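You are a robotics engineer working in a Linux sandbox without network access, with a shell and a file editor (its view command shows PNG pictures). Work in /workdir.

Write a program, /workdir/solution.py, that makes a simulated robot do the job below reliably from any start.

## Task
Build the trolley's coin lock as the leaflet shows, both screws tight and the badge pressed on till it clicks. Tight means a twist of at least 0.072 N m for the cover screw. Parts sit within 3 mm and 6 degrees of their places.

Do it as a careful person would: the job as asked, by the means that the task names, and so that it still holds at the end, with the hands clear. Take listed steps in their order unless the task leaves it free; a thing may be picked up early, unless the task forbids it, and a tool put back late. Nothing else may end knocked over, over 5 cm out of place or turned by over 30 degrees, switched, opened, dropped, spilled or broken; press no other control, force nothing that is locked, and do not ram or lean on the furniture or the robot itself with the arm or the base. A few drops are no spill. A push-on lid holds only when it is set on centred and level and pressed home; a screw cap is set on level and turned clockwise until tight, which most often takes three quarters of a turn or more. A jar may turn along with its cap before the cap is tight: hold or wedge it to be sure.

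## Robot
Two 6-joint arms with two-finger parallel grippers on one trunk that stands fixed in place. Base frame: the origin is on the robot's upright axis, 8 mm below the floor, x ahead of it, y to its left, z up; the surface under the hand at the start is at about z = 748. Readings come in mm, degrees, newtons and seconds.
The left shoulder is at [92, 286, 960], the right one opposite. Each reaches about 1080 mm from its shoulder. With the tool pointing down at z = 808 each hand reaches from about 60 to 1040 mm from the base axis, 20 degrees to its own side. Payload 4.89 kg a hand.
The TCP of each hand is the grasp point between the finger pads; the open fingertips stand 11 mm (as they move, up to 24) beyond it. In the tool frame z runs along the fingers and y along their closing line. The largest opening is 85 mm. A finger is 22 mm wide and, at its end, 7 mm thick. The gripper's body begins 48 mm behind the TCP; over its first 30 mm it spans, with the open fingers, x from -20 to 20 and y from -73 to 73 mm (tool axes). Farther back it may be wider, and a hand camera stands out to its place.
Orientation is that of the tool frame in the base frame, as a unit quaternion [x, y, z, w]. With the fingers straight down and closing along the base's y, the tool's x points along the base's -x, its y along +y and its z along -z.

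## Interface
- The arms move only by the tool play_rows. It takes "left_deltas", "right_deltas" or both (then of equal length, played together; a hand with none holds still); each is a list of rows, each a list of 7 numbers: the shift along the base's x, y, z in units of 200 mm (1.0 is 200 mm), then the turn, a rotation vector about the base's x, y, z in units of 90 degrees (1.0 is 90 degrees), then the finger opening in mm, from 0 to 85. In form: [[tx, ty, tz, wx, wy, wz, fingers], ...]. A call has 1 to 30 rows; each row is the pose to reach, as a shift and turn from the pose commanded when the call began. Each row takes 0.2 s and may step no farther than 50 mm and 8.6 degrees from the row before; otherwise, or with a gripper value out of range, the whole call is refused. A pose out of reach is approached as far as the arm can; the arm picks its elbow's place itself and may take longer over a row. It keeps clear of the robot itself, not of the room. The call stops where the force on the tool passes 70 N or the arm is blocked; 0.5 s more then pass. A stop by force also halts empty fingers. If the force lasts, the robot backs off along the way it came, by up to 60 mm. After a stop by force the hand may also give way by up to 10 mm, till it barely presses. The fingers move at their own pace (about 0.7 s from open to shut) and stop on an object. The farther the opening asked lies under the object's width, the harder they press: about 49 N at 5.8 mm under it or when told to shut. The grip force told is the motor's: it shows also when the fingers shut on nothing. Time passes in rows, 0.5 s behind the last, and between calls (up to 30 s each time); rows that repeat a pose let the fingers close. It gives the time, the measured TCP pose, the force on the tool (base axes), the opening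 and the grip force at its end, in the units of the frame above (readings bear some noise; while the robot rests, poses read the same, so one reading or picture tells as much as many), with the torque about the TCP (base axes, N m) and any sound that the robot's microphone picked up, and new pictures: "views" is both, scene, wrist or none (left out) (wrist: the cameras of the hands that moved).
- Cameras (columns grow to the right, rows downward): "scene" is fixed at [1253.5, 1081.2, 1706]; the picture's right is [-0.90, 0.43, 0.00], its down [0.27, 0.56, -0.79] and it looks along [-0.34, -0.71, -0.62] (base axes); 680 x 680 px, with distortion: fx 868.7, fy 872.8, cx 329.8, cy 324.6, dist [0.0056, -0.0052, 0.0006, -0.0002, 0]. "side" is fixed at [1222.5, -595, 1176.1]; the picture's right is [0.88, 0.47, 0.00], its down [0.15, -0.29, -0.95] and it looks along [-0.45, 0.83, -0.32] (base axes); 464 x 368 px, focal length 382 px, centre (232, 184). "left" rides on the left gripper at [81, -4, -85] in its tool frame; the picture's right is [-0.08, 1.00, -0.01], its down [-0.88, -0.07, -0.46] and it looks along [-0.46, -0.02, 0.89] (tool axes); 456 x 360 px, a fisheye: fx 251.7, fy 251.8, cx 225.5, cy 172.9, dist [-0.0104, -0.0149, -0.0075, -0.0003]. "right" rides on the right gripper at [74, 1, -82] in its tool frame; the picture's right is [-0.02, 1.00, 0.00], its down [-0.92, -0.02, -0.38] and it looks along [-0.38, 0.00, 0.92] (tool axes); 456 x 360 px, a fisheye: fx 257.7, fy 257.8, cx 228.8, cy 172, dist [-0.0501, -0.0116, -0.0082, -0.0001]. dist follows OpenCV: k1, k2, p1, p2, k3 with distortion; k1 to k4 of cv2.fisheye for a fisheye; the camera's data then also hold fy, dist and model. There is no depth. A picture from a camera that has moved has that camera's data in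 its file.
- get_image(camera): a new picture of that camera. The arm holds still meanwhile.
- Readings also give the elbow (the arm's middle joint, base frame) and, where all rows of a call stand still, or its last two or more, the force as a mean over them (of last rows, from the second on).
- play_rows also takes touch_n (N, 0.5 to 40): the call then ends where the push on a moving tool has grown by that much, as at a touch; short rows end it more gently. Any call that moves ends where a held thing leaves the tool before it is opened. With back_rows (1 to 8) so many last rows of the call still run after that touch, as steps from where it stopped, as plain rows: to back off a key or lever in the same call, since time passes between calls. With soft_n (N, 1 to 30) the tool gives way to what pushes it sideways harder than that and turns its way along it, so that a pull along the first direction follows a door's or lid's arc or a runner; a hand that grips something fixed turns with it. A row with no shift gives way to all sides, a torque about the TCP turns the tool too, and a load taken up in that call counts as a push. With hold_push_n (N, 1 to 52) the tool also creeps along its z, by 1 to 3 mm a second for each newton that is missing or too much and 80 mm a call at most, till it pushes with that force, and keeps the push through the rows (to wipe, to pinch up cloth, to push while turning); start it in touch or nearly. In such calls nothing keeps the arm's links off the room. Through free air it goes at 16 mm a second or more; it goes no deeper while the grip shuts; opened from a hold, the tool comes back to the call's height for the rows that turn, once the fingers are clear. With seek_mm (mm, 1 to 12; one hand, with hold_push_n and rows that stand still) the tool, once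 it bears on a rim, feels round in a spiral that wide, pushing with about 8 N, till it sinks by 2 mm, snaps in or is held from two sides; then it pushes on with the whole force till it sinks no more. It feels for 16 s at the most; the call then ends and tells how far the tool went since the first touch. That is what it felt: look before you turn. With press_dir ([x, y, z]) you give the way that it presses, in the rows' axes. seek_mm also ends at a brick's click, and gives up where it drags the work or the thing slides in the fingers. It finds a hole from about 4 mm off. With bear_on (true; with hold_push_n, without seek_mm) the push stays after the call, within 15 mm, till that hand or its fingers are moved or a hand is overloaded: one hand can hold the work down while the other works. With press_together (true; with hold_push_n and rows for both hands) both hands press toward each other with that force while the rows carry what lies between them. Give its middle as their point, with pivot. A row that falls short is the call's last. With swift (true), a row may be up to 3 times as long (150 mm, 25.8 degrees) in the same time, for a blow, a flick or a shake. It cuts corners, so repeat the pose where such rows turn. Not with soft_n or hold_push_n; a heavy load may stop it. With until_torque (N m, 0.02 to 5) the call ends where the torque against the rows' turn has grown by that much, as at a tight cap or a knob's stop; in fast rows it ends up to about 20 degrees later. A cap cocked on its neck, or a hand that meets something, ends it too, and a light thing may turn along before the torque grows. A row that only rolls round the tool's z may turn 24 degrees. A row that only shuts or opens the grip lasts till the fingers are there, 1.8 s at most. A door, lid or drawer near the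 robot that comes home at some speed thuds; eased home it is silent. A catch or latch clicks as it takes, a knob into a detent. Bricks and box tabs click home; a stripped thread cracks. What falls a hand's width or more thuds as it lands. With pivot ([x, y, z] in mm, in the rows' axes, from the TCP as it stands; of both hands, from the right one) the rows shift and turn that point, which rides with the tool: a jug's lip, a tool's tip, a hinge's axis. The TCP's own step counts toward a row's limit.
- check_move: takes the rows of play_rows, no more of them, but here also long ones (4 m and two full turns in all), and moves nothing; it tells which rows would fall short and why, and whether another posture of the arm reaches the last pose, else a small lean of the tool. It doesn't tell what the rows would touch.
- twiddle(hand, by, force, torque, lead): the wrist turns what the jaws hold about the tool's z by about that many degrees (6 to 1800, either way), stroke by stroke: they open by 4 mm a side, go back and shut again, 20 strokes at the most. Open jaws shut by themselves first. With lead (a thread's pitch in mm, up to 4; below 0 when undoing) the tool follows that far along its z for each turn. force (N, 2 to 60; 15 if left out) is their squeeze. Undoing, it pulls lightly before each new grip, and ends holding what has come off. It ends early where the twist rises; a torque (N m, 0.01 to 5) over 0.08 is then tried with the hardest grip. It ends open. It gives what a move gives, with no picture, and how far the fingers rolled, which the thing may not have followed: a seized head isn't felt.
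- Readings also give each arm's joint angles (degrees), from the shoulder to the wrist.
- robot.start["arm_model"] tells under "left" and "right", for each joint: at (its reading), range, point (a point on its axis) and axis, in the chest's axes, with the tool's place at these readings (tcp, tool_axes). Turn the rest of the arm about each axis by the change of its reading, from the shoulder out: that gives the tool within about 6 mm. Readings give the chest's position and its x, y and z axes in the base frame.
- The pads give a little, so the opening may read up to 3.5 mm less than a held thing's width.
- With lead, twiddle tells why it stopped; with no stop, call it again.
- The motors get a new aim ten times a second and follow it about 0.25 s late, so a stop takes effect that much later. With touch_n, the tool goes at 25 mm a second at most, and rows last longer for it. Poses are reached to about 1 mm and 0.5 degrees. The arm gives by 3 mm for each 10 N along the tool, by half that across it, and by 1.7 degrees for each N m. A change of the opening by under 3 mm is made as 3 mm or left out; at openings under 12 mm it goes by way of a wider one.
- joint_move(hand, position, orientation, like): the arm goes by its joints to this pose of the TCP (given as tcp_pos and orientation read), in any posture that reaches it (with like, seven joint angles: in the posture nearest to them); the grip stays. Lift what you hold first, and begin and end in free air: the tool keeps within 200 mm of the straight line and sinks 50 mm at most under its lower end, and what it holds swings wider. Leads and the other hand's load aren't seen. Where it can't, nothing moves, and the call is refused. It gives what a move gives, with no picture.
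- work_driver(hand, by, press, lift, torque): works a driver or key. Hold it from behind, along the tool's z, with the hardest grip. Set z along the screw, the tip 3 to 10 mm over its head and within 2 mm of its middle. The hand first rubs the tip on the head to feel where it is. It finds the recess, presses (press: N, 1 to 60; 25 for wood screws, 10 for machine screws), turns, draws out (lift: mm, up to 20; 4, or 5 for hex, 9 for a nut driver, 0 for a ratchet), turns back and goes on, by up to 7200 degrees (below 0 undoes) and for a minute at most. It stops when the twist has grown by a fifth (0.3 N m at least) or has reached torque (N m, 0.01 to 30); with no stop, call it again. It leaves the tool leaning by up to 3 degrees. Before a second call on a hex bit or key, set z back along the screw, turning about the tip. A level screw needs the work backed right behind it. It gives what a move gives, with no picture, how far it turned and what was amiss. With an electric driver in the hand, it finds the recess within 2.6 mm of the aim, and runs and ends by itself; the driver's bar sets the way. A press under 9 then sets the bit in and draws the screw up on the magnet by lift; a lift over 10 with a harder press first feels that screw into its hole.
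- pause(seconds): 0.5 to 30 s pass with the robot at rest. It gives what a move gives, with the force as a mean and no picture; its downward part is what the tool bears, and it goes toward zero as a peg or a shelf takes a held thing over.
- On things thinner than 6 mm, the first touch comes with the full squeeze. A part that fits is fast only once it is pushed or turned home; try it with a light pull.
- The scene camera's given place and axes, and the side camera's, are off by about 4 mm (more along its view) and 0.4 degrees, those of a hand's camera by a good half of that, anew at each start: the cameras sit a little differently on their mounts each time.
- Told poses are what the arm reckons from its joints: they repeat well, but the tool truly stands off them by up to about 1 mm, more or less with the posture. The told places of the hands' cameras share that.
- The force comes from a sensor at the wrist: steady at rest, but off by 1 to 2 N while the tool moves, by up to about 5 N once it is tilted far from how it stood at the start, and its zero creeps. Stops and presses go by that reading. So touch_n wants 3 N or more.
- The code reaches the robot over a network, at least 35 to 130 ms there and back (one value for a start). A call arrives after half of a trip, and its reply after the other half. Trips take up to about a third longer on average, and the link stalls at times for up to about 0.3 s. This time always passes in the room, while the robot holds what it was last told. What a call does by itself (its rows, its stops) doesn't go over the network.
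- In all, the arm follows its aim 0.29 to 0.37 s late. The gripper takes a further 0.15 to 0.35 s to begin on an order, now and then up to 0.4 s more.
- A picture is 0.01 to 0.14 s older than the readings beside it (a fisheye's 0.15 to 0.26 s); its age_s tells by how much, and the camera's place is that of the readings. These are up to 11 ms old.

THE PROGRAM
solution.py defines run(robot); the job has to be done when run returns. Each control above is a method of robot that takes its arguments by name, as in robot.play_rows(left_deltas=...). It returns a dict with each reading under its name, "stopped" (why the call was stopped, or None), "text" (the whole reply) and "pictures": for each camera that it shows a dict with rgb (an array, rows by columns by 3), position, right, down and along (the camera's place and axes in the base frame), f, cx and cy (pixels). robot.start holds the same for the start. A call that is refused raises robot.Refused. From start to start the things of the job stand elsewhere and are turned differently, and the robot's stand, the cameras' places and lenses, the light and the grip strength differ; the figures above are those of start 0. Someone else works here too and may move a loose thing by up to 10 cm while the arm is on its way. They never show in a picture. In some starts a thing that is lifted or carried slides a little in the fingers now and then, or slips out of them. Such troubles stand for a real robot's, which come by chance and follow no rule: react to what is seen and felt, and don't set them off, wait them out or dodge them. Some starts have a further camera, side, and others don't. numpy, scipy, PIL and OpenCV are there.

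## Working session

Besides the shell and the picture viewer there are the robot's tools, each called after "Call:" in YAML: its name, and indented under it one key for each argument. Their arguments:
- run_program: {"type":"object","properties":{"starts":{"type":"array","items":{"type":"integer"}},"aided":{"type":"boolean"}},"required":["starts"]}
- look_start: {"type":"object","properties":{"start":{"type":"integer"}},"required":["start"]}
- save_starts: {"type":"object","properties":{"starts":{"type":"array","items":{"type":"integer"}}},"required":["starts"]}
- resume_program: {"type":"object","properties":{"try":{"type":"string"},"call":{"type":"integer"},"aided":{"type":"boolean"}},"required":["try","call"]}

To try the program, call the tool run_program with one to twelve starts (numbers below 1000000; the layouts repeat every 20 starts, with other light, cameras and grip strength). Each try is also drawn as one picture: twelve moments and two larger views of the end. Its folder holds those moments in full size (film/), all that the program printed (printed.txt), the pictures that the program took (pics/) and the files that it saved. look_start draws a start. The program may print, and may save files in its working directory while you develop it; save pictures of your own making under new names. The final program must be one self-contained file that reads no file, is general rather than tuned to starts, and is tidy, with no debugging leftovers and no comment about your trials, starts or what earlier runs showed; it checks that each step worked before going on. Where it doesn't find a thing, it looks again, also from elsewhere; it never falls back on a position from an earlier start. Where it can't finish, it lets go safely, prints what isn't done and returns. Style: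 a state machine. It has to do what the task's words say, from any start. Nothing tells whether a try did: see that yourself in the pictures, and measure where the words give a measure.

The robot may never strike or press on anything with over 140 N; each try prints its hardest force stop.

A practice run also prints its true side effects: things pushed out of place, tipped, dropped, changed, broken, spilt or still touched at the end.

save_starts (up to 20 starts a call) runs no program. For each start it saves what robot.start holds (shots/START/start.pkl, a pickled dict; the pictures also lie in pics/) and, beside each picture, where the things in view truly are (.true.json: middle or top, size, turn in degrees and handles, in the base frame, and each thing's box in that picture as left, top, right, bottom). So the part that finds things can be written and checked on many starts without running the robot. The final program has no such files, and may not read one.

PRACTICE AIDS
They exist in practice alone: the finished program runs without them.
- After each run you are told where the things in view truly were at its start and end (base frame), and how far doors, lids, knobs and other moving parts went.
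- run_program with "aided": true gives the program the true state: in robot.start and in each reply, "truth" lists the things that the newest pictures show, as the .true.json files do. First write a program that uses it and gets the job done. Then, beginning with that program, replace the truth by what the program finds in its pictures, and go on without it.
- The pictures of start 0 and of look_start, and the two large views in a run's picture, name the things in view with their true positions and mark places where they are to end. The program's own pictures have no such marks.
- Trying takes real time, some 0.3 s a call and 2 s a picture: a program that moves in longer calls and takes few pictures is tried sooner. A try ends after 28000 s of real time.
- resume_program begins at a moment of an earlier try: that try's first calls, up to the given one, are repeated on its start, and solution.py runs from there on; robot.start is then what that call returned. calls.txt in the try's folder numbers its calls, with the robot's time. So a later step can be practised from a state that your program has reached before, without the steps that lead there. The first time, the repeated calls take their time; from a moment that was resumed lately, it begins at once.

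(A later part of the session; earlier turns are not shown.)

View /workdir/tmp/scenes1.png

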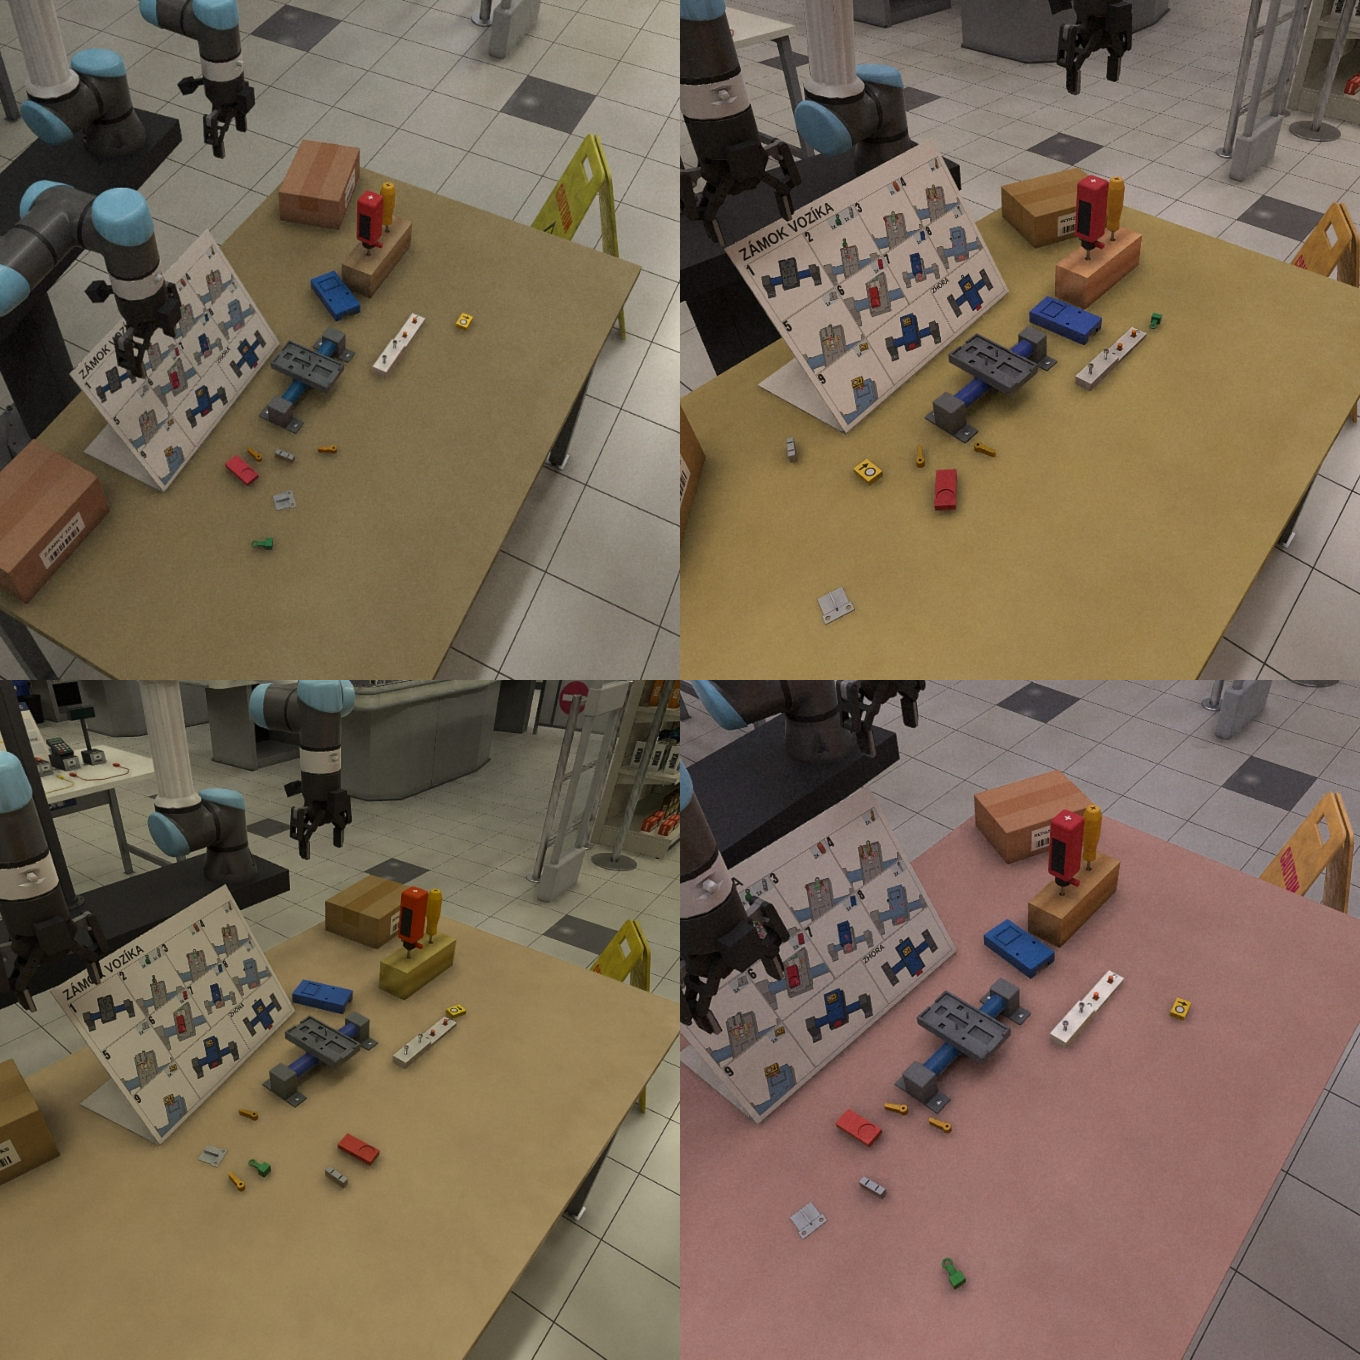

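View /workdir/tmp/scenes2.png

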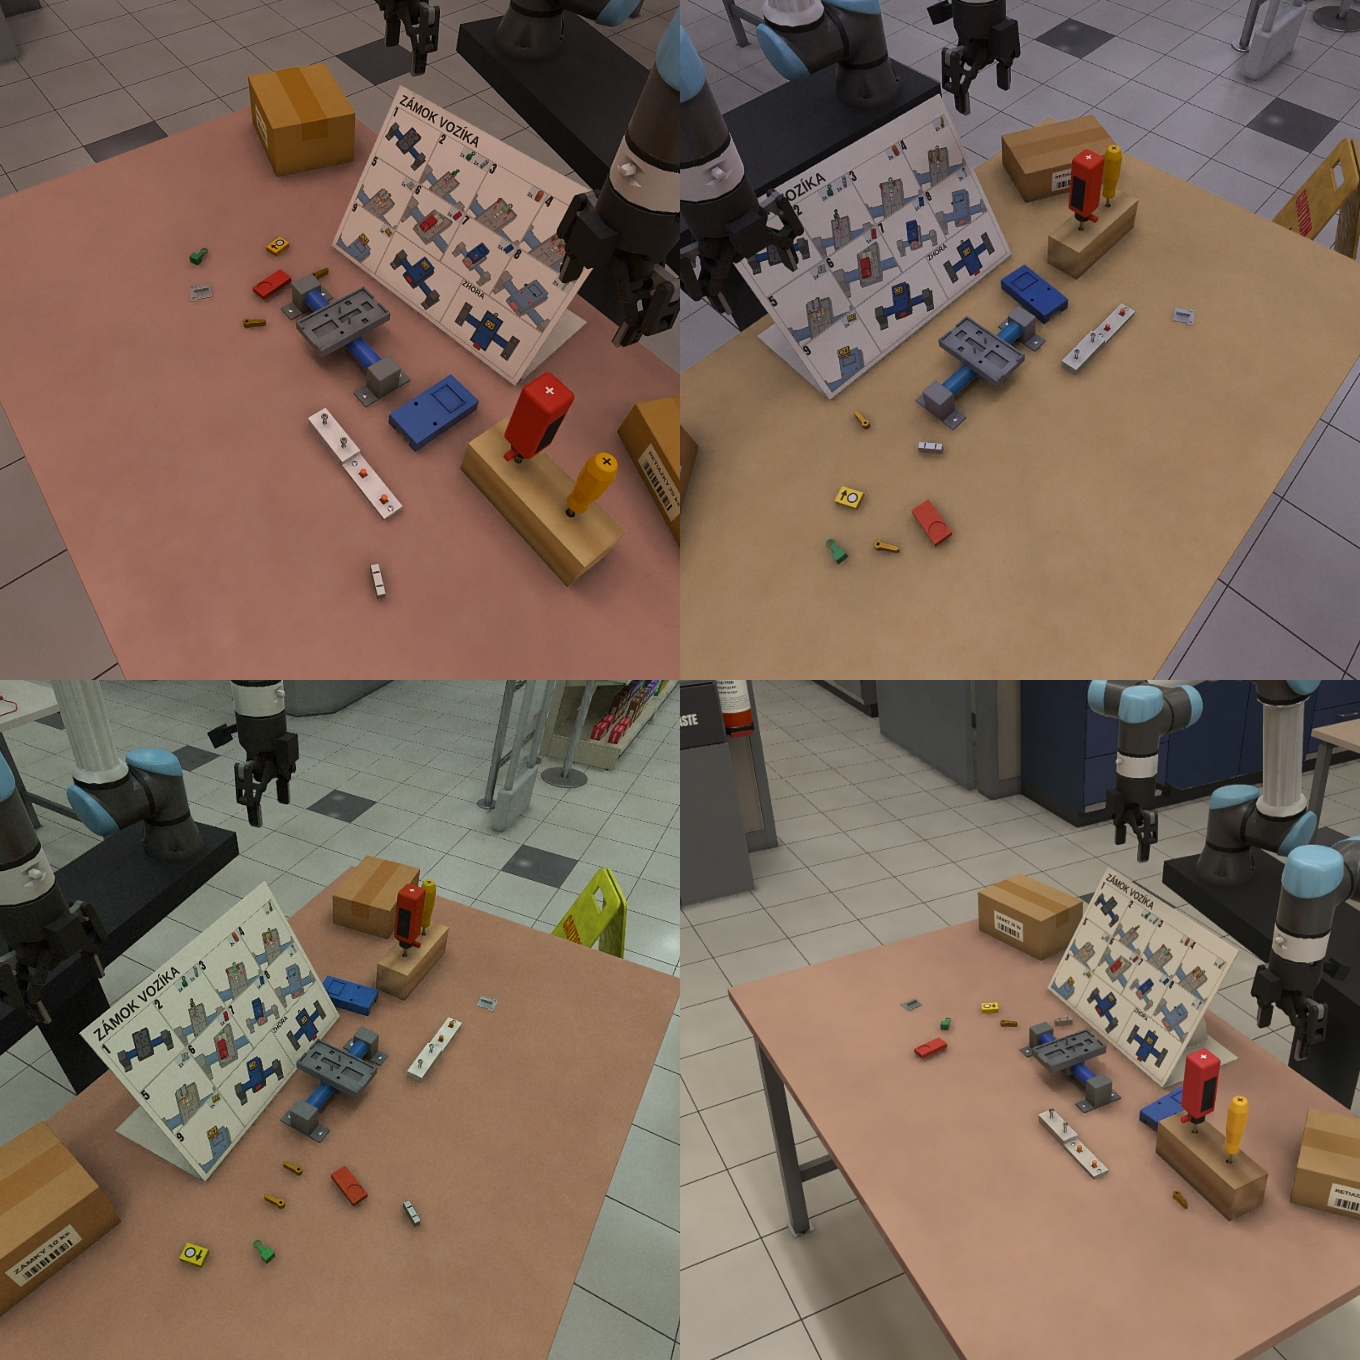

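View /workdir/tmp/scenes3.png

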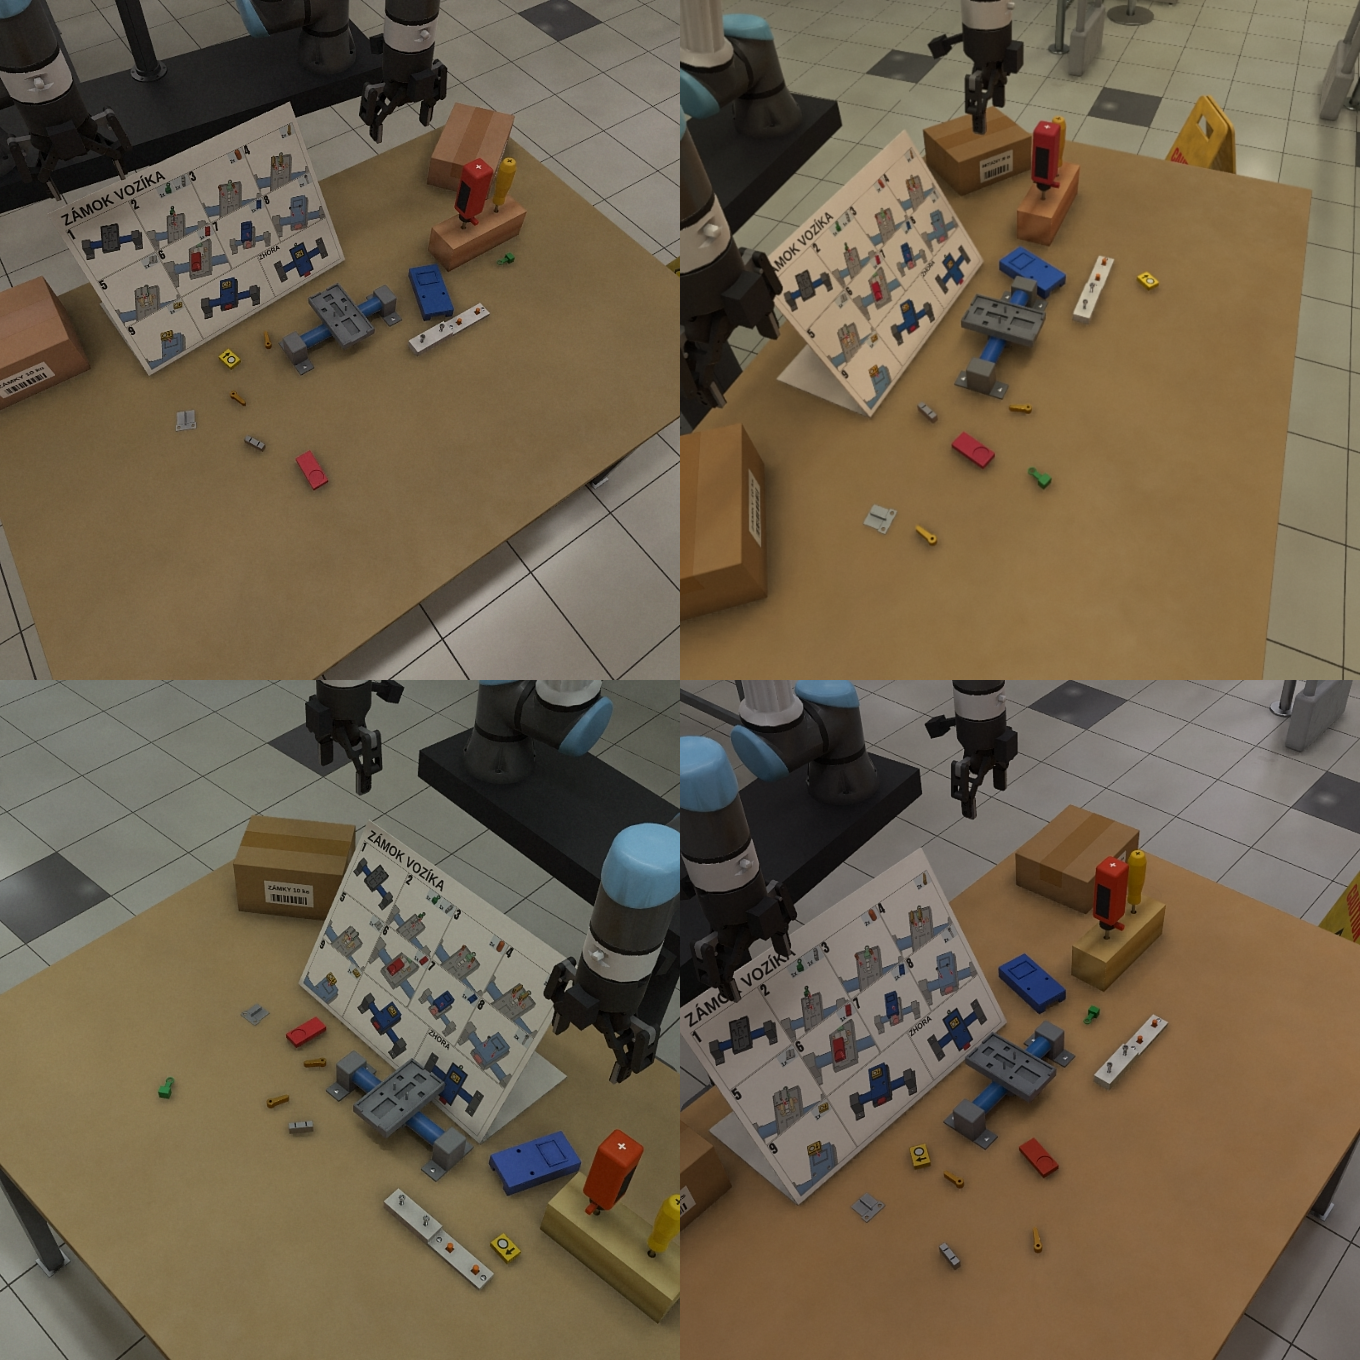

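View /workdir/tmp/scenes4.png

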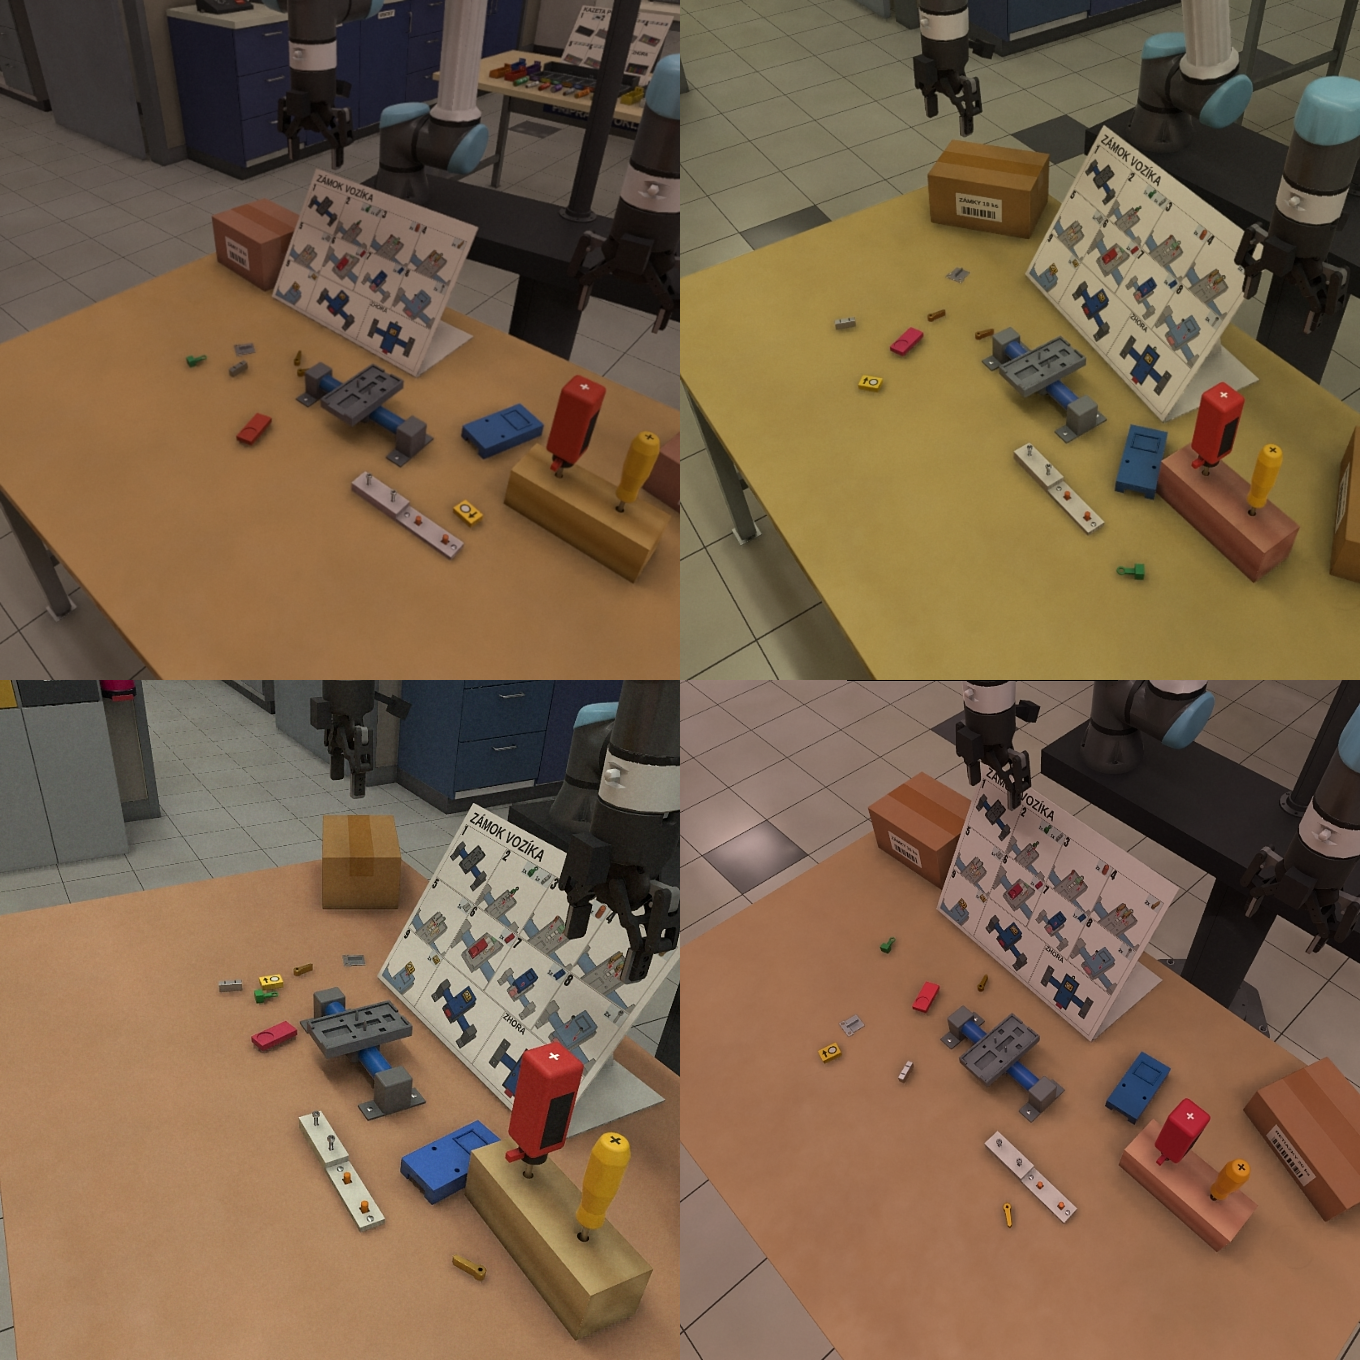

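Call:
look_start:
  start: 18

```text
time_s: 0.0
left_tcp_pos: [603.1, 321.0, 1001.3]
left_orientation: [-0.001, 1.0, 0.0, 0.0]
left_force: [0.0, 0.0, 0.0]
left_wrist_torque: [0.0, 0.0, 0.0]
left_grip_width: 85.1
left_finger_force: 0.1
left_joint angles: [-3.7, 9.2, 0.0, 101.2, 110.4, 90.0, -3.6]
left_elbow: [128.2, 417.0, 1380.1]
right_tcp_pos: [666.1, -239.8, 1005.0]
right_orientation: [0.0, 1.0, 0.0, 0.0]
right_force: [0.0, 0.0, 0.0]
right_wrist_torque: [0.0, 0.0, 0.0]
right_grip_width: 85.1
right_finger_force: 0.0
right_joint angles: [4.3, 19.6, 0.0, 87.2, 106.9, 90.0, 4.4]
right_elbow: [201.9, -401.9, 1360.3]
chest position: [-0.1, -0.1, 960.0]
chest axes: [[1.0, -0.0004, 0.0], [0.0004, 1.0, 0.0], [0.0, 0.0, 1.0]]
pictures: runs/002_start18/pics/000_scene.png, runs/002_start18/pics/000_right.png, runs/002_start18/pics/000_left.png, runs/002_start18/pics/000_side.png
```

View /workdir/runs/002_start18/pics/000_scene.png

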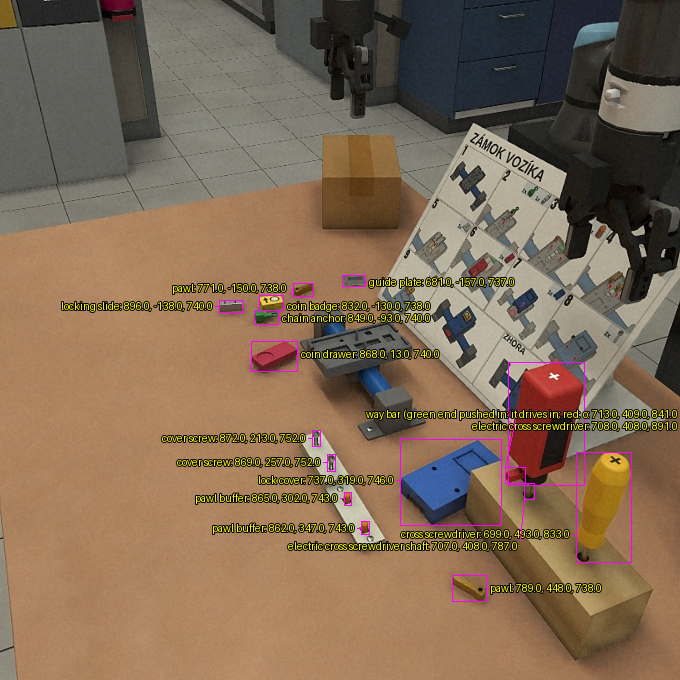

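```bash
cd /workdir && cat > tmp/summ2.py <<'E'
import json,glob,pickle,numpy as np
np.set_printoptions(suppress=True,precision=1,linewidth=200)
for s in range(20):
    th={}
    for f in glob.glob(f'shots/{s}/pics/*.true.json'):
        for t in json.load(open(f))['things']:
            th[(t['name'],tuple(t['centre']))]=t
    sc=sorted([c for (n,c) in th if n=='cover screw'],key=lambda c:c[1])
    e=[t for (n,c),t in th.items() if n=='electric cross screwdriver'][0]
    a=np.radians(e['yaw']-90); R=np.array([[np.cos(a),np.sin(a),0],[-np.sin(a),np.cos(a),0],[0,0,1]])
    o=np.array(sc[0])
    out=[]
    for (n,c),t in sorted(th.items()):
        if n in('cover screw','pawl buffer','cross screwdriver','stock carton') or 'shaft' in n or 'way' in n: continue
        p=R@(np.array(c)-o)
        out.append(f"{n.split()[-1][:4]}({p[0]:.0f},{p[1]:.0f},{(t['yaw']-e['yaw']+180)%360-180:.0f})"+(str(t['foot_top_z'][1]) if n=='leaflet' else ''))
    print(s,o,e['yaw']-90,' '.join(out))
print()
for s in range(0,20,2):
    d=pickle.load(open(f'shots/{s}/start.pkl','rb'))
    for h in('left',):
        p=d['pictures'][h]; print(s,h,p['position']-d[h+'_tcp_pos'],np.degrees(np.arcsin(p['along'][:2])),np.degrees(p['right'][0]).round(1))
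E
python3 tmp/summ2.py
```

```text
0 [844. 313. 767.] 10.0 anch(27,-382,-39) badg(87,102,30) draw(80,-207,-43) scre(-151,206,0) plat(-70,-338,30) cove(-132,109,12) slid(86,-260,-16) pawl(-173,-287,-7) pawl(2,-207,5)
1 [858. 320. 755.] 12.0 anch(78,-382,-28) badg(117,153,29) draw(-22,-278,-33) scre(-148,207,0) plat(-174,-443,22) leaf(-298,-179,-2)1013.0 cove(-221,114,2) slid(-98,-260,-149) pawl(-114,-371,-8) pawl(-2,-389,178)
2 [820. 350. 751.] 14.0 anch(-55,-506,11) badg(62,155,-35) draw(26,-159,-31) scre(-148,208,0) plat(-23,-393,33) leaf(-346,-176,-7)1007.0 cove(-134,86,10) slid(-104,-340,-167) pawl(-161,-265,-23) pawl(-38,-248,18)
3 [894. 148. 767.] 1.0 anch(88,-352,-19) badg(85,197,-21) draw(107,-162,26) scre(-149,207,0) plat(-103,-463,-17) leaf(-303,-193,9)1021.0 cove(-243,104,5) slid(-4,-305,-31) pawl(-108,-254,14) pawl(-39,-362,-19)
4 [912.  55. 755.] -6.0 anch(1,-453,29) badg(91,188,1) draw(-109,-346,-15) scre(-148,209,0) plat(-13,-358,46) leaf(-303,-251,1)989.0 cove(-178,117,-33) slid(-59,-281,4) pawl(-111,-303,-13) pawl(1,-228,30)
5 [848. 281. 765.] 9.0 anch(9,191,105) badg(-134,-352,87) draw(-25,-308,-48) scre(-150,206,0) plat(-16,-509,-20) leaf(-336,-118,6)1017.0 cove(-117,92,3) slid(-251,-394,149) pawl(-98,-286,-43) pawl(-33,-220,-170)
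6 [889. 202. 764.] 3.0 anch(-18,-353,8) badg(-9,189,-19) draw(75,-226,7) scre(-150,207,0) plat(-91,-385,22) leaf(-305,-252,13)1001.0 cove(-246,35,21) slid(84,-288,2) pawl(-112,-292,21) pawl(-24,-393,-4)
7 [888.  53. 750.] -5.0 anch(95,-379,-18) badg(120,154,10) draw(-135,-310,4) scre(-150,207,0) plat(-96,-440,-10) leaf(-353,-175,0)1001.0 cove(-167,102,-8) slid(-58,-361,7) pawl(-118,-255,24) pawl(-51,-237,13)
8 [838. 334. 767.] 14.0 anch(-17,-405,25) badg(-139,-347,-76) draw(-82,-272,9) scre(-149,207,0) plat(21,-333,-21) cove(-139,72,1) slid(68,212,66) pawl(-162,-249,-1) pawl(-17,-220,-31)
9 [892. 138. 768.] 0.0 anch(-56,-465,-7) badg(-99,-403,113) draw(18,-353,-12) scre(-151,207,0) plat(83,208,27) cove(-148,68,-8) slid(-68,-271,-144) pawl(-187,-306,-7) pawl(-5,-416,-152)
10 [892.  39. 759.] -7.0 anch(-33,-420,-12) badg(-110,-479,-75) draw(18,-268,-22) scre(-149,206,0) plat(32,242,8) leaf(-287,-177,3)1007.0 cove(-218,92,10) slid(122,-255,-32) pawl(-77,-290,6) pawl(-66,-351,8)
11 [869. 247. 767.] 7.0 anch(18,-380,48) badg(-86,-383,65) draw(87,-312,9) scre(-150,206,0) plat(48,-486,9) cove(-203,90,8) slid(-191,-258,160) pawl(-78,270,-94) pawl(-92,-311,-38)
12 [890. 204. 758.] 5.0 anch(-73,267,86) badg(-166,-320,104) draw(102,-302,-1) scre(-149,208,0) plat(-99,-440,-23) cove(-88,87,-21) slid(8,-359,29) pawl(-168,-240,-18) pawl(-84,-344,-163)
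13 [891. 121. 759.] -2.0 anch(34,-336,-22) badg(88,120,54) draw(-70,-332,-17) scre(-150,206,0) plat(-150,-473,0) cove(-119,59,-23) slid(-163,-295,-24) pawl(-79,-473,-16) pawl(-33,-234,17)
14 [852. 259. 762.] 8.0 anch(106,-399,34) badg(-55,141,-8) draw(-121,-328,-6) scre(-150,207,0) plat(-92,-422,3) cove(-188,86,-23) slid(10,-197,143) pawl(-90,-274,143) pawl(1,-260,-22)
15 [891.  20. 766.] -8.0 anch(-97,86,98) badg(-133,-296,-125) draw(8,-193,-16) scre(-150,206,0) plat(-136,-402,-2) leaf(-312,-232,-2)1033.0 cove(-221,85,-14) slid(10,-391,-14) pawl(-69,-294,2) pawl(86,-299,-43)
16 [906.  27. 762.] -8.0 anch(-21,-432,-15) badg(-61,131,-10) draw(31,-214,16) scre(-147,209,0) plat(-105,-400,-31) cove(-232,82,-20) slid(-54,-355,2) pawl(-152,-301,34) pawl(-133,-260,-37)
17 [905.  49. 768.] -6.0 anch(8,236,139) badg(113,-286,-140) draw(12,-336,22) scre(-150,208,0) plat(-171,-449,23) cove(-132,106,37) slid(76,-445,-21) pawl(-111,-276,-12) pawl(-70,-368,-4)
18 [872. 213. 752.] 4.0 anch(-44,-304,-9) badg(-64,-339,-97) draw(-18,-199,16) scre(-150,206,0) plat(-216,-356,-19) cove(-127,115,9) slid(-1,-352,-16) pawl(-126,-355,10) pawl(-66,240,123)
19 [922.  69. 756.] 0.0 anch(-144,-460,19) badg(87,-342,-104) draw(-110,-308,24) scre(-147,209,0) plat(22,-364,-8) leaf(-365,-239,-3)1015.0 cove(-238,95,8) slid(17,-215,-159) pawl(-210,-257,23) pawl(67,86,-127)

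0 left [-81.7  -3.9  85.3] [27.3 -1.3] 4.3
2 left [-75.2  -5.9  80.5] [26.6  1.4] -0.4
4 left [-80.1  -0.2  83.6] [26.9  2.7] -0.2
6 left [-85.4   3.6  86.2] [28.9  2.4] 1.7
8 left [-83.1   0.6  86.7] [28.5 -1.1] 2.0
10 left [-81.3  -5.7  85.5] [21.5  1.6] 2.5
12 left [-74.9  -4.2  83.1] [26.   1.9] -4.6
14 left [-77.3  -0.6  81.3] [30.4  1.3] 4.6
16 left [-82.4  -2.4  83.4] [28.  -3.9] 6.2
18 left [-81.8   1.6  83.8] [22.6 -0.3] -5.3
```

Call:
save_starts:
  starts: [20,21,22,23,24,25,26,27,28,29,30,31,32,33,34,35,36,37,38,39]

```text
shots/20: start.pkl, pics/000_scene.true.json, pics/000_right.true.json, pics/000_left.true.json, pics/000_side.true.json
shots/21: start.pkl, pics/000_scene.true.json, pics/000_right.true.json, pics/000_left.true.json, pics/000_side.true.json
shots/22: start.pkl, pics/000_scene.true.json, pics/000_right.true.json, pics/000_left.true.json, pics/000_side.true.json
shots/23: start.pkl, pics/000_scene.true.json, pics/000_right.true.json, pics/000_left.true.json, pics/000_side.true.json
shots/24: start.pkl, pics/000_scene.true.json, pics/000_right.true.json, pics/000_left.true.json, pics/000_side.true.json
shots/25: start.pkl, pics/000_scene.true.json, pics/000_right.true.json, pics/000_left.true.json, pics/000_side.true.json
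shots/26: start.pkl, pics/000_scene.true.json, pics/000_right.true.json, pics/000_left.true.json, pics/000_side.true.json
shots/27: start.pkl, pics/000_scene.true.json, pics/000_right.true.json, pics/000_left.true.json, pics/000_side.true.json
shots/28: start.pkl, pics/000_scene.true.json, pics/000_right.true.json, pics/000_left.true.json, pics/000_side.true.json
shots/29: start.pkl, pics/000_scene.true.json, pics/000_right.true.json, pics/000_left.true.json, pics/000_side.true.json
shots/30: start.pkl, pics/000_scene.true.json, pics/000_right.true.json, pics/000_left.true.json, pics/000_side.true.json
shots/31: start.pkl, pics/000_scene.true.json, pics/000_right.true.json, pics/000_left.true.json, pics/000_side.true.json
shots/32: start.pkl, pics/000_scene.true.json, pics/000_right.true.json, pics/000_left.true.json, pics/000_side.true.json
shots/33: start.pkl, pics/000_scene.true.json, pics/000_right.true.json, pics/000_left.true.json, pics/000_side.true.json
shots/34: start.pkl, pics/000_scene.true.json, pics/000_right.true.json, pics/000_left.true.json, pics/000_side.true.json
shots/35: start.pkl, pics/000_scene.true.json, pics/000_right.true.json, pics/000_left.true.json, pics/000_side.true.json
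shots/36: start.pkl, pics/000_scene.true.json, pics/000_right.true.json, pics/000_left.true.json, pics/000_side.true.json
shots/37: start.pkl, pics/000_scene.true.json, pics/000_right.true.json, pics/000_left.true.json, pics/000_side.true.json
shots/38: start.pkl, pics/000_scene.true.json, pics/000_right.true.json, pics/000_left.true.json, pics/000_side.true.json
shots/39: start.pkl, pics/000_scene.true.json, pics/000_right.true.json, pics/000_left.true.json, pics/000_side.true.json
```

```bash
cd /workdir && mkdir -p dev && cat > dev/camlib.py <<'E'
import numpy as np, cv2, json, pickle, glob
from scipy.spatial.transform import Rotation as Rot
class Cam:
    def __init__(s,p):
        s.rgb=np.asarray(p['rgb']); s.pos=np.array(p['position'],float)
        R=np.array([p['right'],p['down'],p['along']],float).T
        u,_,v=np.linalg.svd(R); s.R=u@v
        s.fx=p['f']; s.fy=p.get('fy',p['f']); s.cx=p['cx']; s.cy=p['cy']
        s.model=p.get('model','pin'); s.k=np.array(p.get('dist',[0]*5),float)
    def proj(s,P):
        q=(np.asarray(P,float)-s.pos)@s.R
        if s.model=='fisheye':
            r=np.hypot(q[...,0],q[...,1]); t=np.arctan2(r,q[...,2]); t2=t*t; k=s.k
            d=t*(1+t2*(k[0]+t2*(k[1]+t2*(k[2]+t2*k[3]))))/np.maximum(r,1e-9)
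            x,y=q[...,0]*d,q[...,1]*d
        else:
            x,y=q[...,0]/q[...,2],q[...,1]/q[...,2]; k=s.k; r2=x*x+y*y
            g=1+r2*(k[0]+r2*(k[1]+r2*k[4]))
            x,y=x*g+2*k[2]*x*y+k[3]*(r2+2*x*x),y*g+k[2]*(r2+2*y*y)+2*k[3]*x*y
        return np.stack([x*s.fx+s.cx,y*s.fy+s.cy],-1)
    def ray(s,uv):
        uv=np.asarray(uv,float); x=(uv[...,0]-s.cx)/s.fx; y=(uv[...,1]-s.cy)/s.fy; k=s.k
        if s.model=='fisheye':
            d=np.hypot(x,y); t=d.copy()
            for _ in range(12):
                t2=t*t; t=d/(1+t2*(k[0]+t2*(k[1]+t2*(k[2]+t2*k[3]))))
            g=np.sin(t)/np.maximum(d,1e-9); v=np.stack([x*g,y*g,np.cos(t)],-1)
        else:
            x0,y0=x,y
            for _ in range(8):
                r2=x*x+y*y; g=1+r2*(k[0]+r2*(k[1]+r2*k[4]))
                x,y=(x0-2*k[2]*x*y-k[3]*(r2+2*x*x))/g,(y0-k[2]*(r2+2*y*y)-2*k[3]*x*y)/g
            v=np.stack([x,y,np.ones_like(x)],-1); v/=np.linalg.norm(v,axis=-1,keepdims=True)
        return v@s.R.T
    def onz(s,uv,z):
        r=s.ray(uv); return s.pos+r*((z-s.pos[2])/r[...,2])[...,None]
    def ortho(s,o,ex,ey,xr,yr,res,interp=cv2.INTER_CUBIC):
        xs=np.arange(xr[0],xr[1]+1e-6,res); ys=np.arange(yr[1],yr[0]-1e-6,-res)
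        P=np.asarray(o,float)+xs[None,:,None]*np.asarray(ex,float)+ys[:,None,None]*np.asarray(ey,float)
        uv=s.proj(P).astype(np.float32)
        return cv2.remap(s.rgb,uv[...,0],uv[...,1],interp)
def start(s): return pickle.load(open(f'/workdir/shots/{s}/start.pkl','rb'))
def truth(s):
    th={}
    for f in glob.glob(f'/workdir/shots/{s}/pics/*.true.json'):
        for t in json.load(open(f))['things']: th[(t['name'],tuple(t['centre']))]=t
    return list(th.values())
def save(name,im): cv2.imwrite(name,np.ascontiguousarray(np.clip(im,0,255).astype(np.uint8)[...,::-1]) if im.ndim==3 else np.clip(im,0,255).astype(np.uint8))
def grid(ims,n):
    h=max(i.shape[0] for i in ims); w=max(i.shape[1] for i in ims)
    G=np.zeros((h*((len(ims)+n-1)//n),w*n,3),np.uint8)
    for k,i in enumerate(ims):
        if i.ndim==2: i=np.repeat(i[...,None],3,2)
        G[k//n*h:k//n*h+i.shape[0],k%n*w:k%n*w+i.shape[1]]=np.clip(i,0,255)
    return G
E
cat > tmp/a.py <<'E'
import sys; sys.path.insert(0,'dev')
from camlib import *
for s in range(20):
    a={(t['name'],tuple(t['centre']),t.get('yaw')) for t in truth(s) if t['name'] in('pawl','coin badge','lock cover','cover screw')}
    b={(t['name'],tuple(t['centre']),t.get('yaw')) for t in truth(s+20) if t['name'] in('pawl','coin badge','lock cover','cover screw')}
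    print(s,a==b, '' if a==b else (sorted(a)[:2],sorted(b)[:2]), start(s)['pictures']['scene']['position'],start(s+20)['pictures']['scene']['position'],list(start(s+20)['pictures']))
c=Cam(start(0)['pictures']['scene']); print(c.onz([368,372],795))
for s in range(40):
    o=[]
    for h in('left','right'):
        g=start(s)['pictures'][h]['rgb'].astype(np.float32).mean(2)[60:300,100:356]
        g1=cv2.GaussianBlur(g,(0,0),0.6); g2=cv2.GaussianBlur(g,(0,0),2)
        m1=np.hypot(*np.gradient(g1)); m2=np.hypot(*np.gradient(g2))
        o+=[np.percentile(m1,99.5)/np.percentile(m2,99.5),np.median(np.abs(g-g2)),g.mean()]
    print(s,np.round(o,2),end=' | ' if s%2==0 else '\n')
E
python3 tmp/a.py
```

```text
0 True  [1253.5 1081.2 1706. ] [1255.7 1002.7 1760.7] ['scene', 'right', 'left', 'side']
1 True  [1393.4 -485.3 1803.5] [1130.6  841.6 1922.8] ['scene', 'right', 'left', 'side']
2 True  [1301.4 -177.2 1598.7] [ 958.3  805.  1546.1] ['scene', 'right', 'left', 'side']
3 False ([('coin badge', (976.0, 346.0, 753.0), 70.0), ('cover screw', (893.0, 193.0, 767.0), 91.0)], [('coin badge', (976.0, 346.0, 753.0), 70.0), ('cover screw', (893.0, 193.0, 767.0), 91.0)]) [1704.8 -656.5 1590.7] [1088.6  645.3 1531.6] ['scene', 'right', 'left', 'side']
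4 True  [ 1304.2 -1049.6  2141.8] [1502.4 -889.2 1539.1] ['scene', 'right', 'left', 'side']
5 True  [1372.1 -324.  1486.6] [1210.2 -363.8 1565.5] ['scene', 'right', 'left', 'side']
6 True  [1358.4 -452.5 1461.8] [1232.2 -272.7 1662.3] ['scene', 'right', 'left', 'side']
7 False ([('coin badge', (1021.0, 196.0, 736.0), 95.0), ('cover screw', (888.0, 53.0, 750.0), 85.0)], [('coin badge', (1021.0, 196.0, 736.0), 95.0), ('cover screw', (888.0, 53.0, 750.0), 85.0)]) [1162.7 -524.5 1573.8] [1198.6 -701.4 1382.1] ['scene', 'right', 'left', 'side']
8 True  [1000.9  778.3 1554. ] [1119.8 1043.5 1749.9] ['scene', 'right', 'left', 'side']
9 True  [1230.7 -396.2 1604.8] [1259.8 -495.9 1535.1] ['scene', 'right', 'left', 'side']
10 False ([('coin badge', (724.0, -423.0, 745.0), 8.0), ('cover screw', (892.0, 39.0, 759.0), 83.0)], [('coin badge', (724.0, -423.0, 745.0), 8.0), ('cover screw', (892.0, 39.0, 759.0), 83.0)]) [1062.9 -625.2 1570.1] [1305.2  483.4 1919.4] ['scene', 'right', 'left', 'side']
11 True  [1432.4 1410.1 1850.6] [1392.3 -579.5 1825.3] ['scene', 'right', 'left', 'side']
12 True  [1350.7 -199.2 1698.5] [1402.5 -423.3 1526.5] ['scene', 'right', 'left', 'side']
13 False ([('coin badge', (983.0, 238.0, 744.0), 142.0), ('cover screw', (891.0, 121.0, 759.0), 88.0)], [('coin badge', (983.0, 237.0, 744.0), 142.0), ('cover screw', (891.0, 120.0, 759.0), 88.0)]) [1022.6 -655.6 1557.6] [1528.8  462.1 1778.6] ['scene', 'right', 'left', 'side']
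14 True  [1299.5  741.5 1895.4] [1206.6  688.2 1404.1] ['scene', 'right', 'left', 'side']
15 True  [1242.4 -819.1 1854.1] [1312.1  399.  1501.7] ['scene', 'right', 'left', 'side']
16 True  [1435.5  346.4 1459.1] [1379.9  636.  1807.4] ['scene', 'right', 'left', 'side']
17 True  [1490.6  652.2 1750.6] [ 880.8 -725.7 1514.8] ['scene', 'right', 'left', 'side']
18 True  [1076.7  842.5 1384.2] [1312.4 -343.7 1468.6] ['scene', 'right', 'left', 'side']
19 True  [1145.7  341.4 1680.1] [1333.1 -641.7 1410.6] ['scene', 'right', 'left', 'side']
[746.40720976 170.63483624 795.        ]
0 [  2.11   0.94 127.74   1.95   1.1  138.38] | 1 [  2.13   1.52 104.5    2.09   0.64 110.2 ]
2 [  2.11   1.14 122.41   2.05   1.2  106.94] | 3 [  2.19   1.96 106.1    1.71   1.89  97.64]
4 [  2.02   1.01  90.22   2.3    1.68 121.03] | 5 [  2.19   0.91 117.5    2.18   0.96 119.4 ]
6 [  1.86   0.82 101.31   2.12   1.65 103.91] | 7 [  1.78   1.11 109.62   1.97   0.73 120.66]
8 [  1.93   1.81 116.49   1.85   0.66 101.24] | 9 [  1.94   1.56 108.58   2.15   0.99 133.21]
10 [  1.78   1.61 115.12   1.75   1.31 124.11] | 11 [  1.86   1.18 104.96   2.36   1.49 112.92]
12 [ 2.1   1.1  92.3   2.61  0.96 95.78] | 13 [ 2.2   1.85 91.71  1.98  0.76 92.26]
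14 [  2.03   1.15 110.67   2.28   0.85 107.82] | 15 [  1.93   0.76 103.55   1.87   1.43 117.16]
16 [  1.76   0.84  82.75   2.45   2.16 118.77] | 17 [  2.32   1.06  92.68   2.07   0.88 113.42]
18 [  1.93   2.31 111.38   1.93   0.94 133.99] | 19 [  2.07   1.26  96.68   1.92   2.3  120.04]
20 [  1.72   1.01 131.19   2.08   1.42 122.19] | 21 [ 2.2   1.67 82.85  1.91  0.88 94.35]
22 [  1.72   2.02 103.46   2.12   1.31 102.18] | 23 [  1.92   1.1  110.46   1.96   1.68 121.13]
24 [  2.11   0.79 107.53   1.96   2.19 124.06] | 25 [  2.22   1.66 108.15   2.47   0.72 103.44]
26 [  2.13   1.86 109.94   1.92   1.1  142.33] | 27 [  1.81   1.16 135.81   1.76   0.76 146.98]
28 [  1.69   2.03 148.     1.84   1.25 151.16] | 29 [  2.03   1.41 113.41   1.66   1.83 114.95]
30 [  2.3    1.3  100.7    1.8    0.82  98.68] | 31 [  2.1    0.72  97.87   1.84   1.21 106.94]
32 [  1.8    0.69 108.84   1.85   0.9  110.44] | 33 [ 2.56  1.26 90.36  2.23  0.87 91.94]
34 [ 2.04  0.91 91.73  1.79  0.9  91.78] | 35 [  1.76   0.86  87.52   2.4    1.73 132.73]
36 [ 1.69  1.   99.45  2.31  0.71 96.47] | 37 [ 2.21  1.03 84.59  1.69  0.85 88.18]
38 [  2.09   1.   100.52   1.97   1.37 114.5 ] | 39 [  2.29   1.57 106.3    1.81   0.78 109.9 ]
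```

```bash
cd /workdir && cat > dev/mv.py <<'E'
import numpy as np, pickle
from scipy.spatial.transform import Rotation as Rot
DOWN=np.diag([-1.,1,-1])
def rz(a): return Rot.from_euler('z',a,degrees=True).as_matrix()
def ry(a): return Rot.from_euler('y',a,degrees=True).as_matrix()
def rx(a): return Rot.from_euler('x',a,degrees=True).as_matrix()
def ori(yaw=0,lean=0,roll=0):
    "lean>0: fingertips point away from the camera side"
    return rz(yaw)@ry(-lean)@rx(roll)@DOWN
class Bot:
    def __init__(s,robot):
        s.r=robot; s.last=robot.start; s.log=[]; s.p={}; s.R={}; s.g={}
        for h in('left','right'):
            s.sync(h); s.g[h]=min(85,s.last[h+'_grip_width'])
            if s.last[h+'_finger_force']>5: s.g[h]=0
    def sync(s,h):
        s.p[h]=np.array(s.last[h+'_tcp_pos'],float); s.R[h]=Rot.from_quat(s.last[h+'_orientation']).as_matrix()
    def note(s,r):
        s.last={**s.last,**r}; return r
    def move(s,h,p=None,R=None,g=None,step=40,astep=8,hold=0,**kw):
        p=s.p[h] if p is None else np.array(p,float); R=s.R[h] if R is None else R
        if g is not None: s.g[h]=g
        d=p-s.p[h]; w=Rot.from_matrix(R@s.R[h].T).as_rotvec(degrees=True)
        n=max(1,int(np.ceil(max(np.linalg.norm(d)/step,np.linalg.norm(w)/astep))))
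        fr=[(i+1)/n for i in range(n)]+[1]*hold; f0=0
        while fr:
            c,fr=fr[:30],fr[30:]
            rows=[[*(d*(f-f0)/200),*(w*(f-f0)/90),s.g[h]] for f in c]; f0=c[-1]
            r=s.note(s.r.play_rows(**{h+'_deltas':[[float(x) for x in q] for q in rows]},**kw))
            if r['stopped']:
                print('stopped',r['stopped']); s.sync(h); return r
        s.p[h]=p; s.R[h]=R
        e=np.array(r[h+'_tcp_pos'])-p
        if np.linalg.norm(e)>3: print('OFF',h,e,r['text']); s.sync(h)
        return r
    def shot(s,cam,tag=''):
        r=s.note(s.r.get_image(camera=cam))
        s.log.append(dict(tag=tag,cam=cam,pic=r['pictures'][cam],read={k:v for k,v in s.last.items() if k not in('pictures','arm_model')},cmd={h:(s.p[h].copy(),s.R[h].copy()) for h in s.p}))
        return r
    def dump(s,name='log.pkl'): pickle.dump(s.log,open(name,'wb'))
E
cat > solution.py <<'E'
import sys, os
sys.path.insert(0,'/workdir/dev')
from mv import *
from camlib import *
def run(robot):
    print(os.getcwd())
    b=Bot(robot); h='left'
    H=np.array([748,141,795.])
    r=b.move(h,[780,300,1080]); print(r['text']); print(list(r))
    b.move(h,H+[20,0,150],ori(9),hold=1); r=b.shot(h,'far'); print(r['text']); print(list(r))
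    for yaw,lean,dx,dz in[(9,0,20,60),(9,0,30,35),(9,-20,10,40),(9,-30,-10,30),(9,-30,50,30),(99,0,20,40),(99,-25,20,35),(-81,0,20,50),(-81,-25,20,35),(-171,0,20,40),(-171,-25,20,35)]:
        b.move(h,H+rz(yaw)@[dx,0,dz],ori(yaw,lean),hold=1)
        print(np.round(np.array(b.last['left_tcp_pos'])-b.p[h],2),b.last['left_joint angles'],b.last['left_force'])
        b.shot(h,'housing')
    b.shot('scene');b.shot('side')
    b.move(h,H+[0,0,150],ori(-165,0))
    L=np.array([848,281,0])+rz(9)@[-336,-118,0]
    for z,x in[(985,90),(915,120),(865,160)]:
        for y in ([140,45,-45,-130] if z!=915 else [-130,-45,45,140]):
            b.move(h,L+rz(15)@[x,y,z],ori(-165,25),hold=1); b.shot(h,'leaf')
    b.move(h,H+[0,0,200],ori(-165,0))
    b.dump()
E
```

```text
(no output)
```

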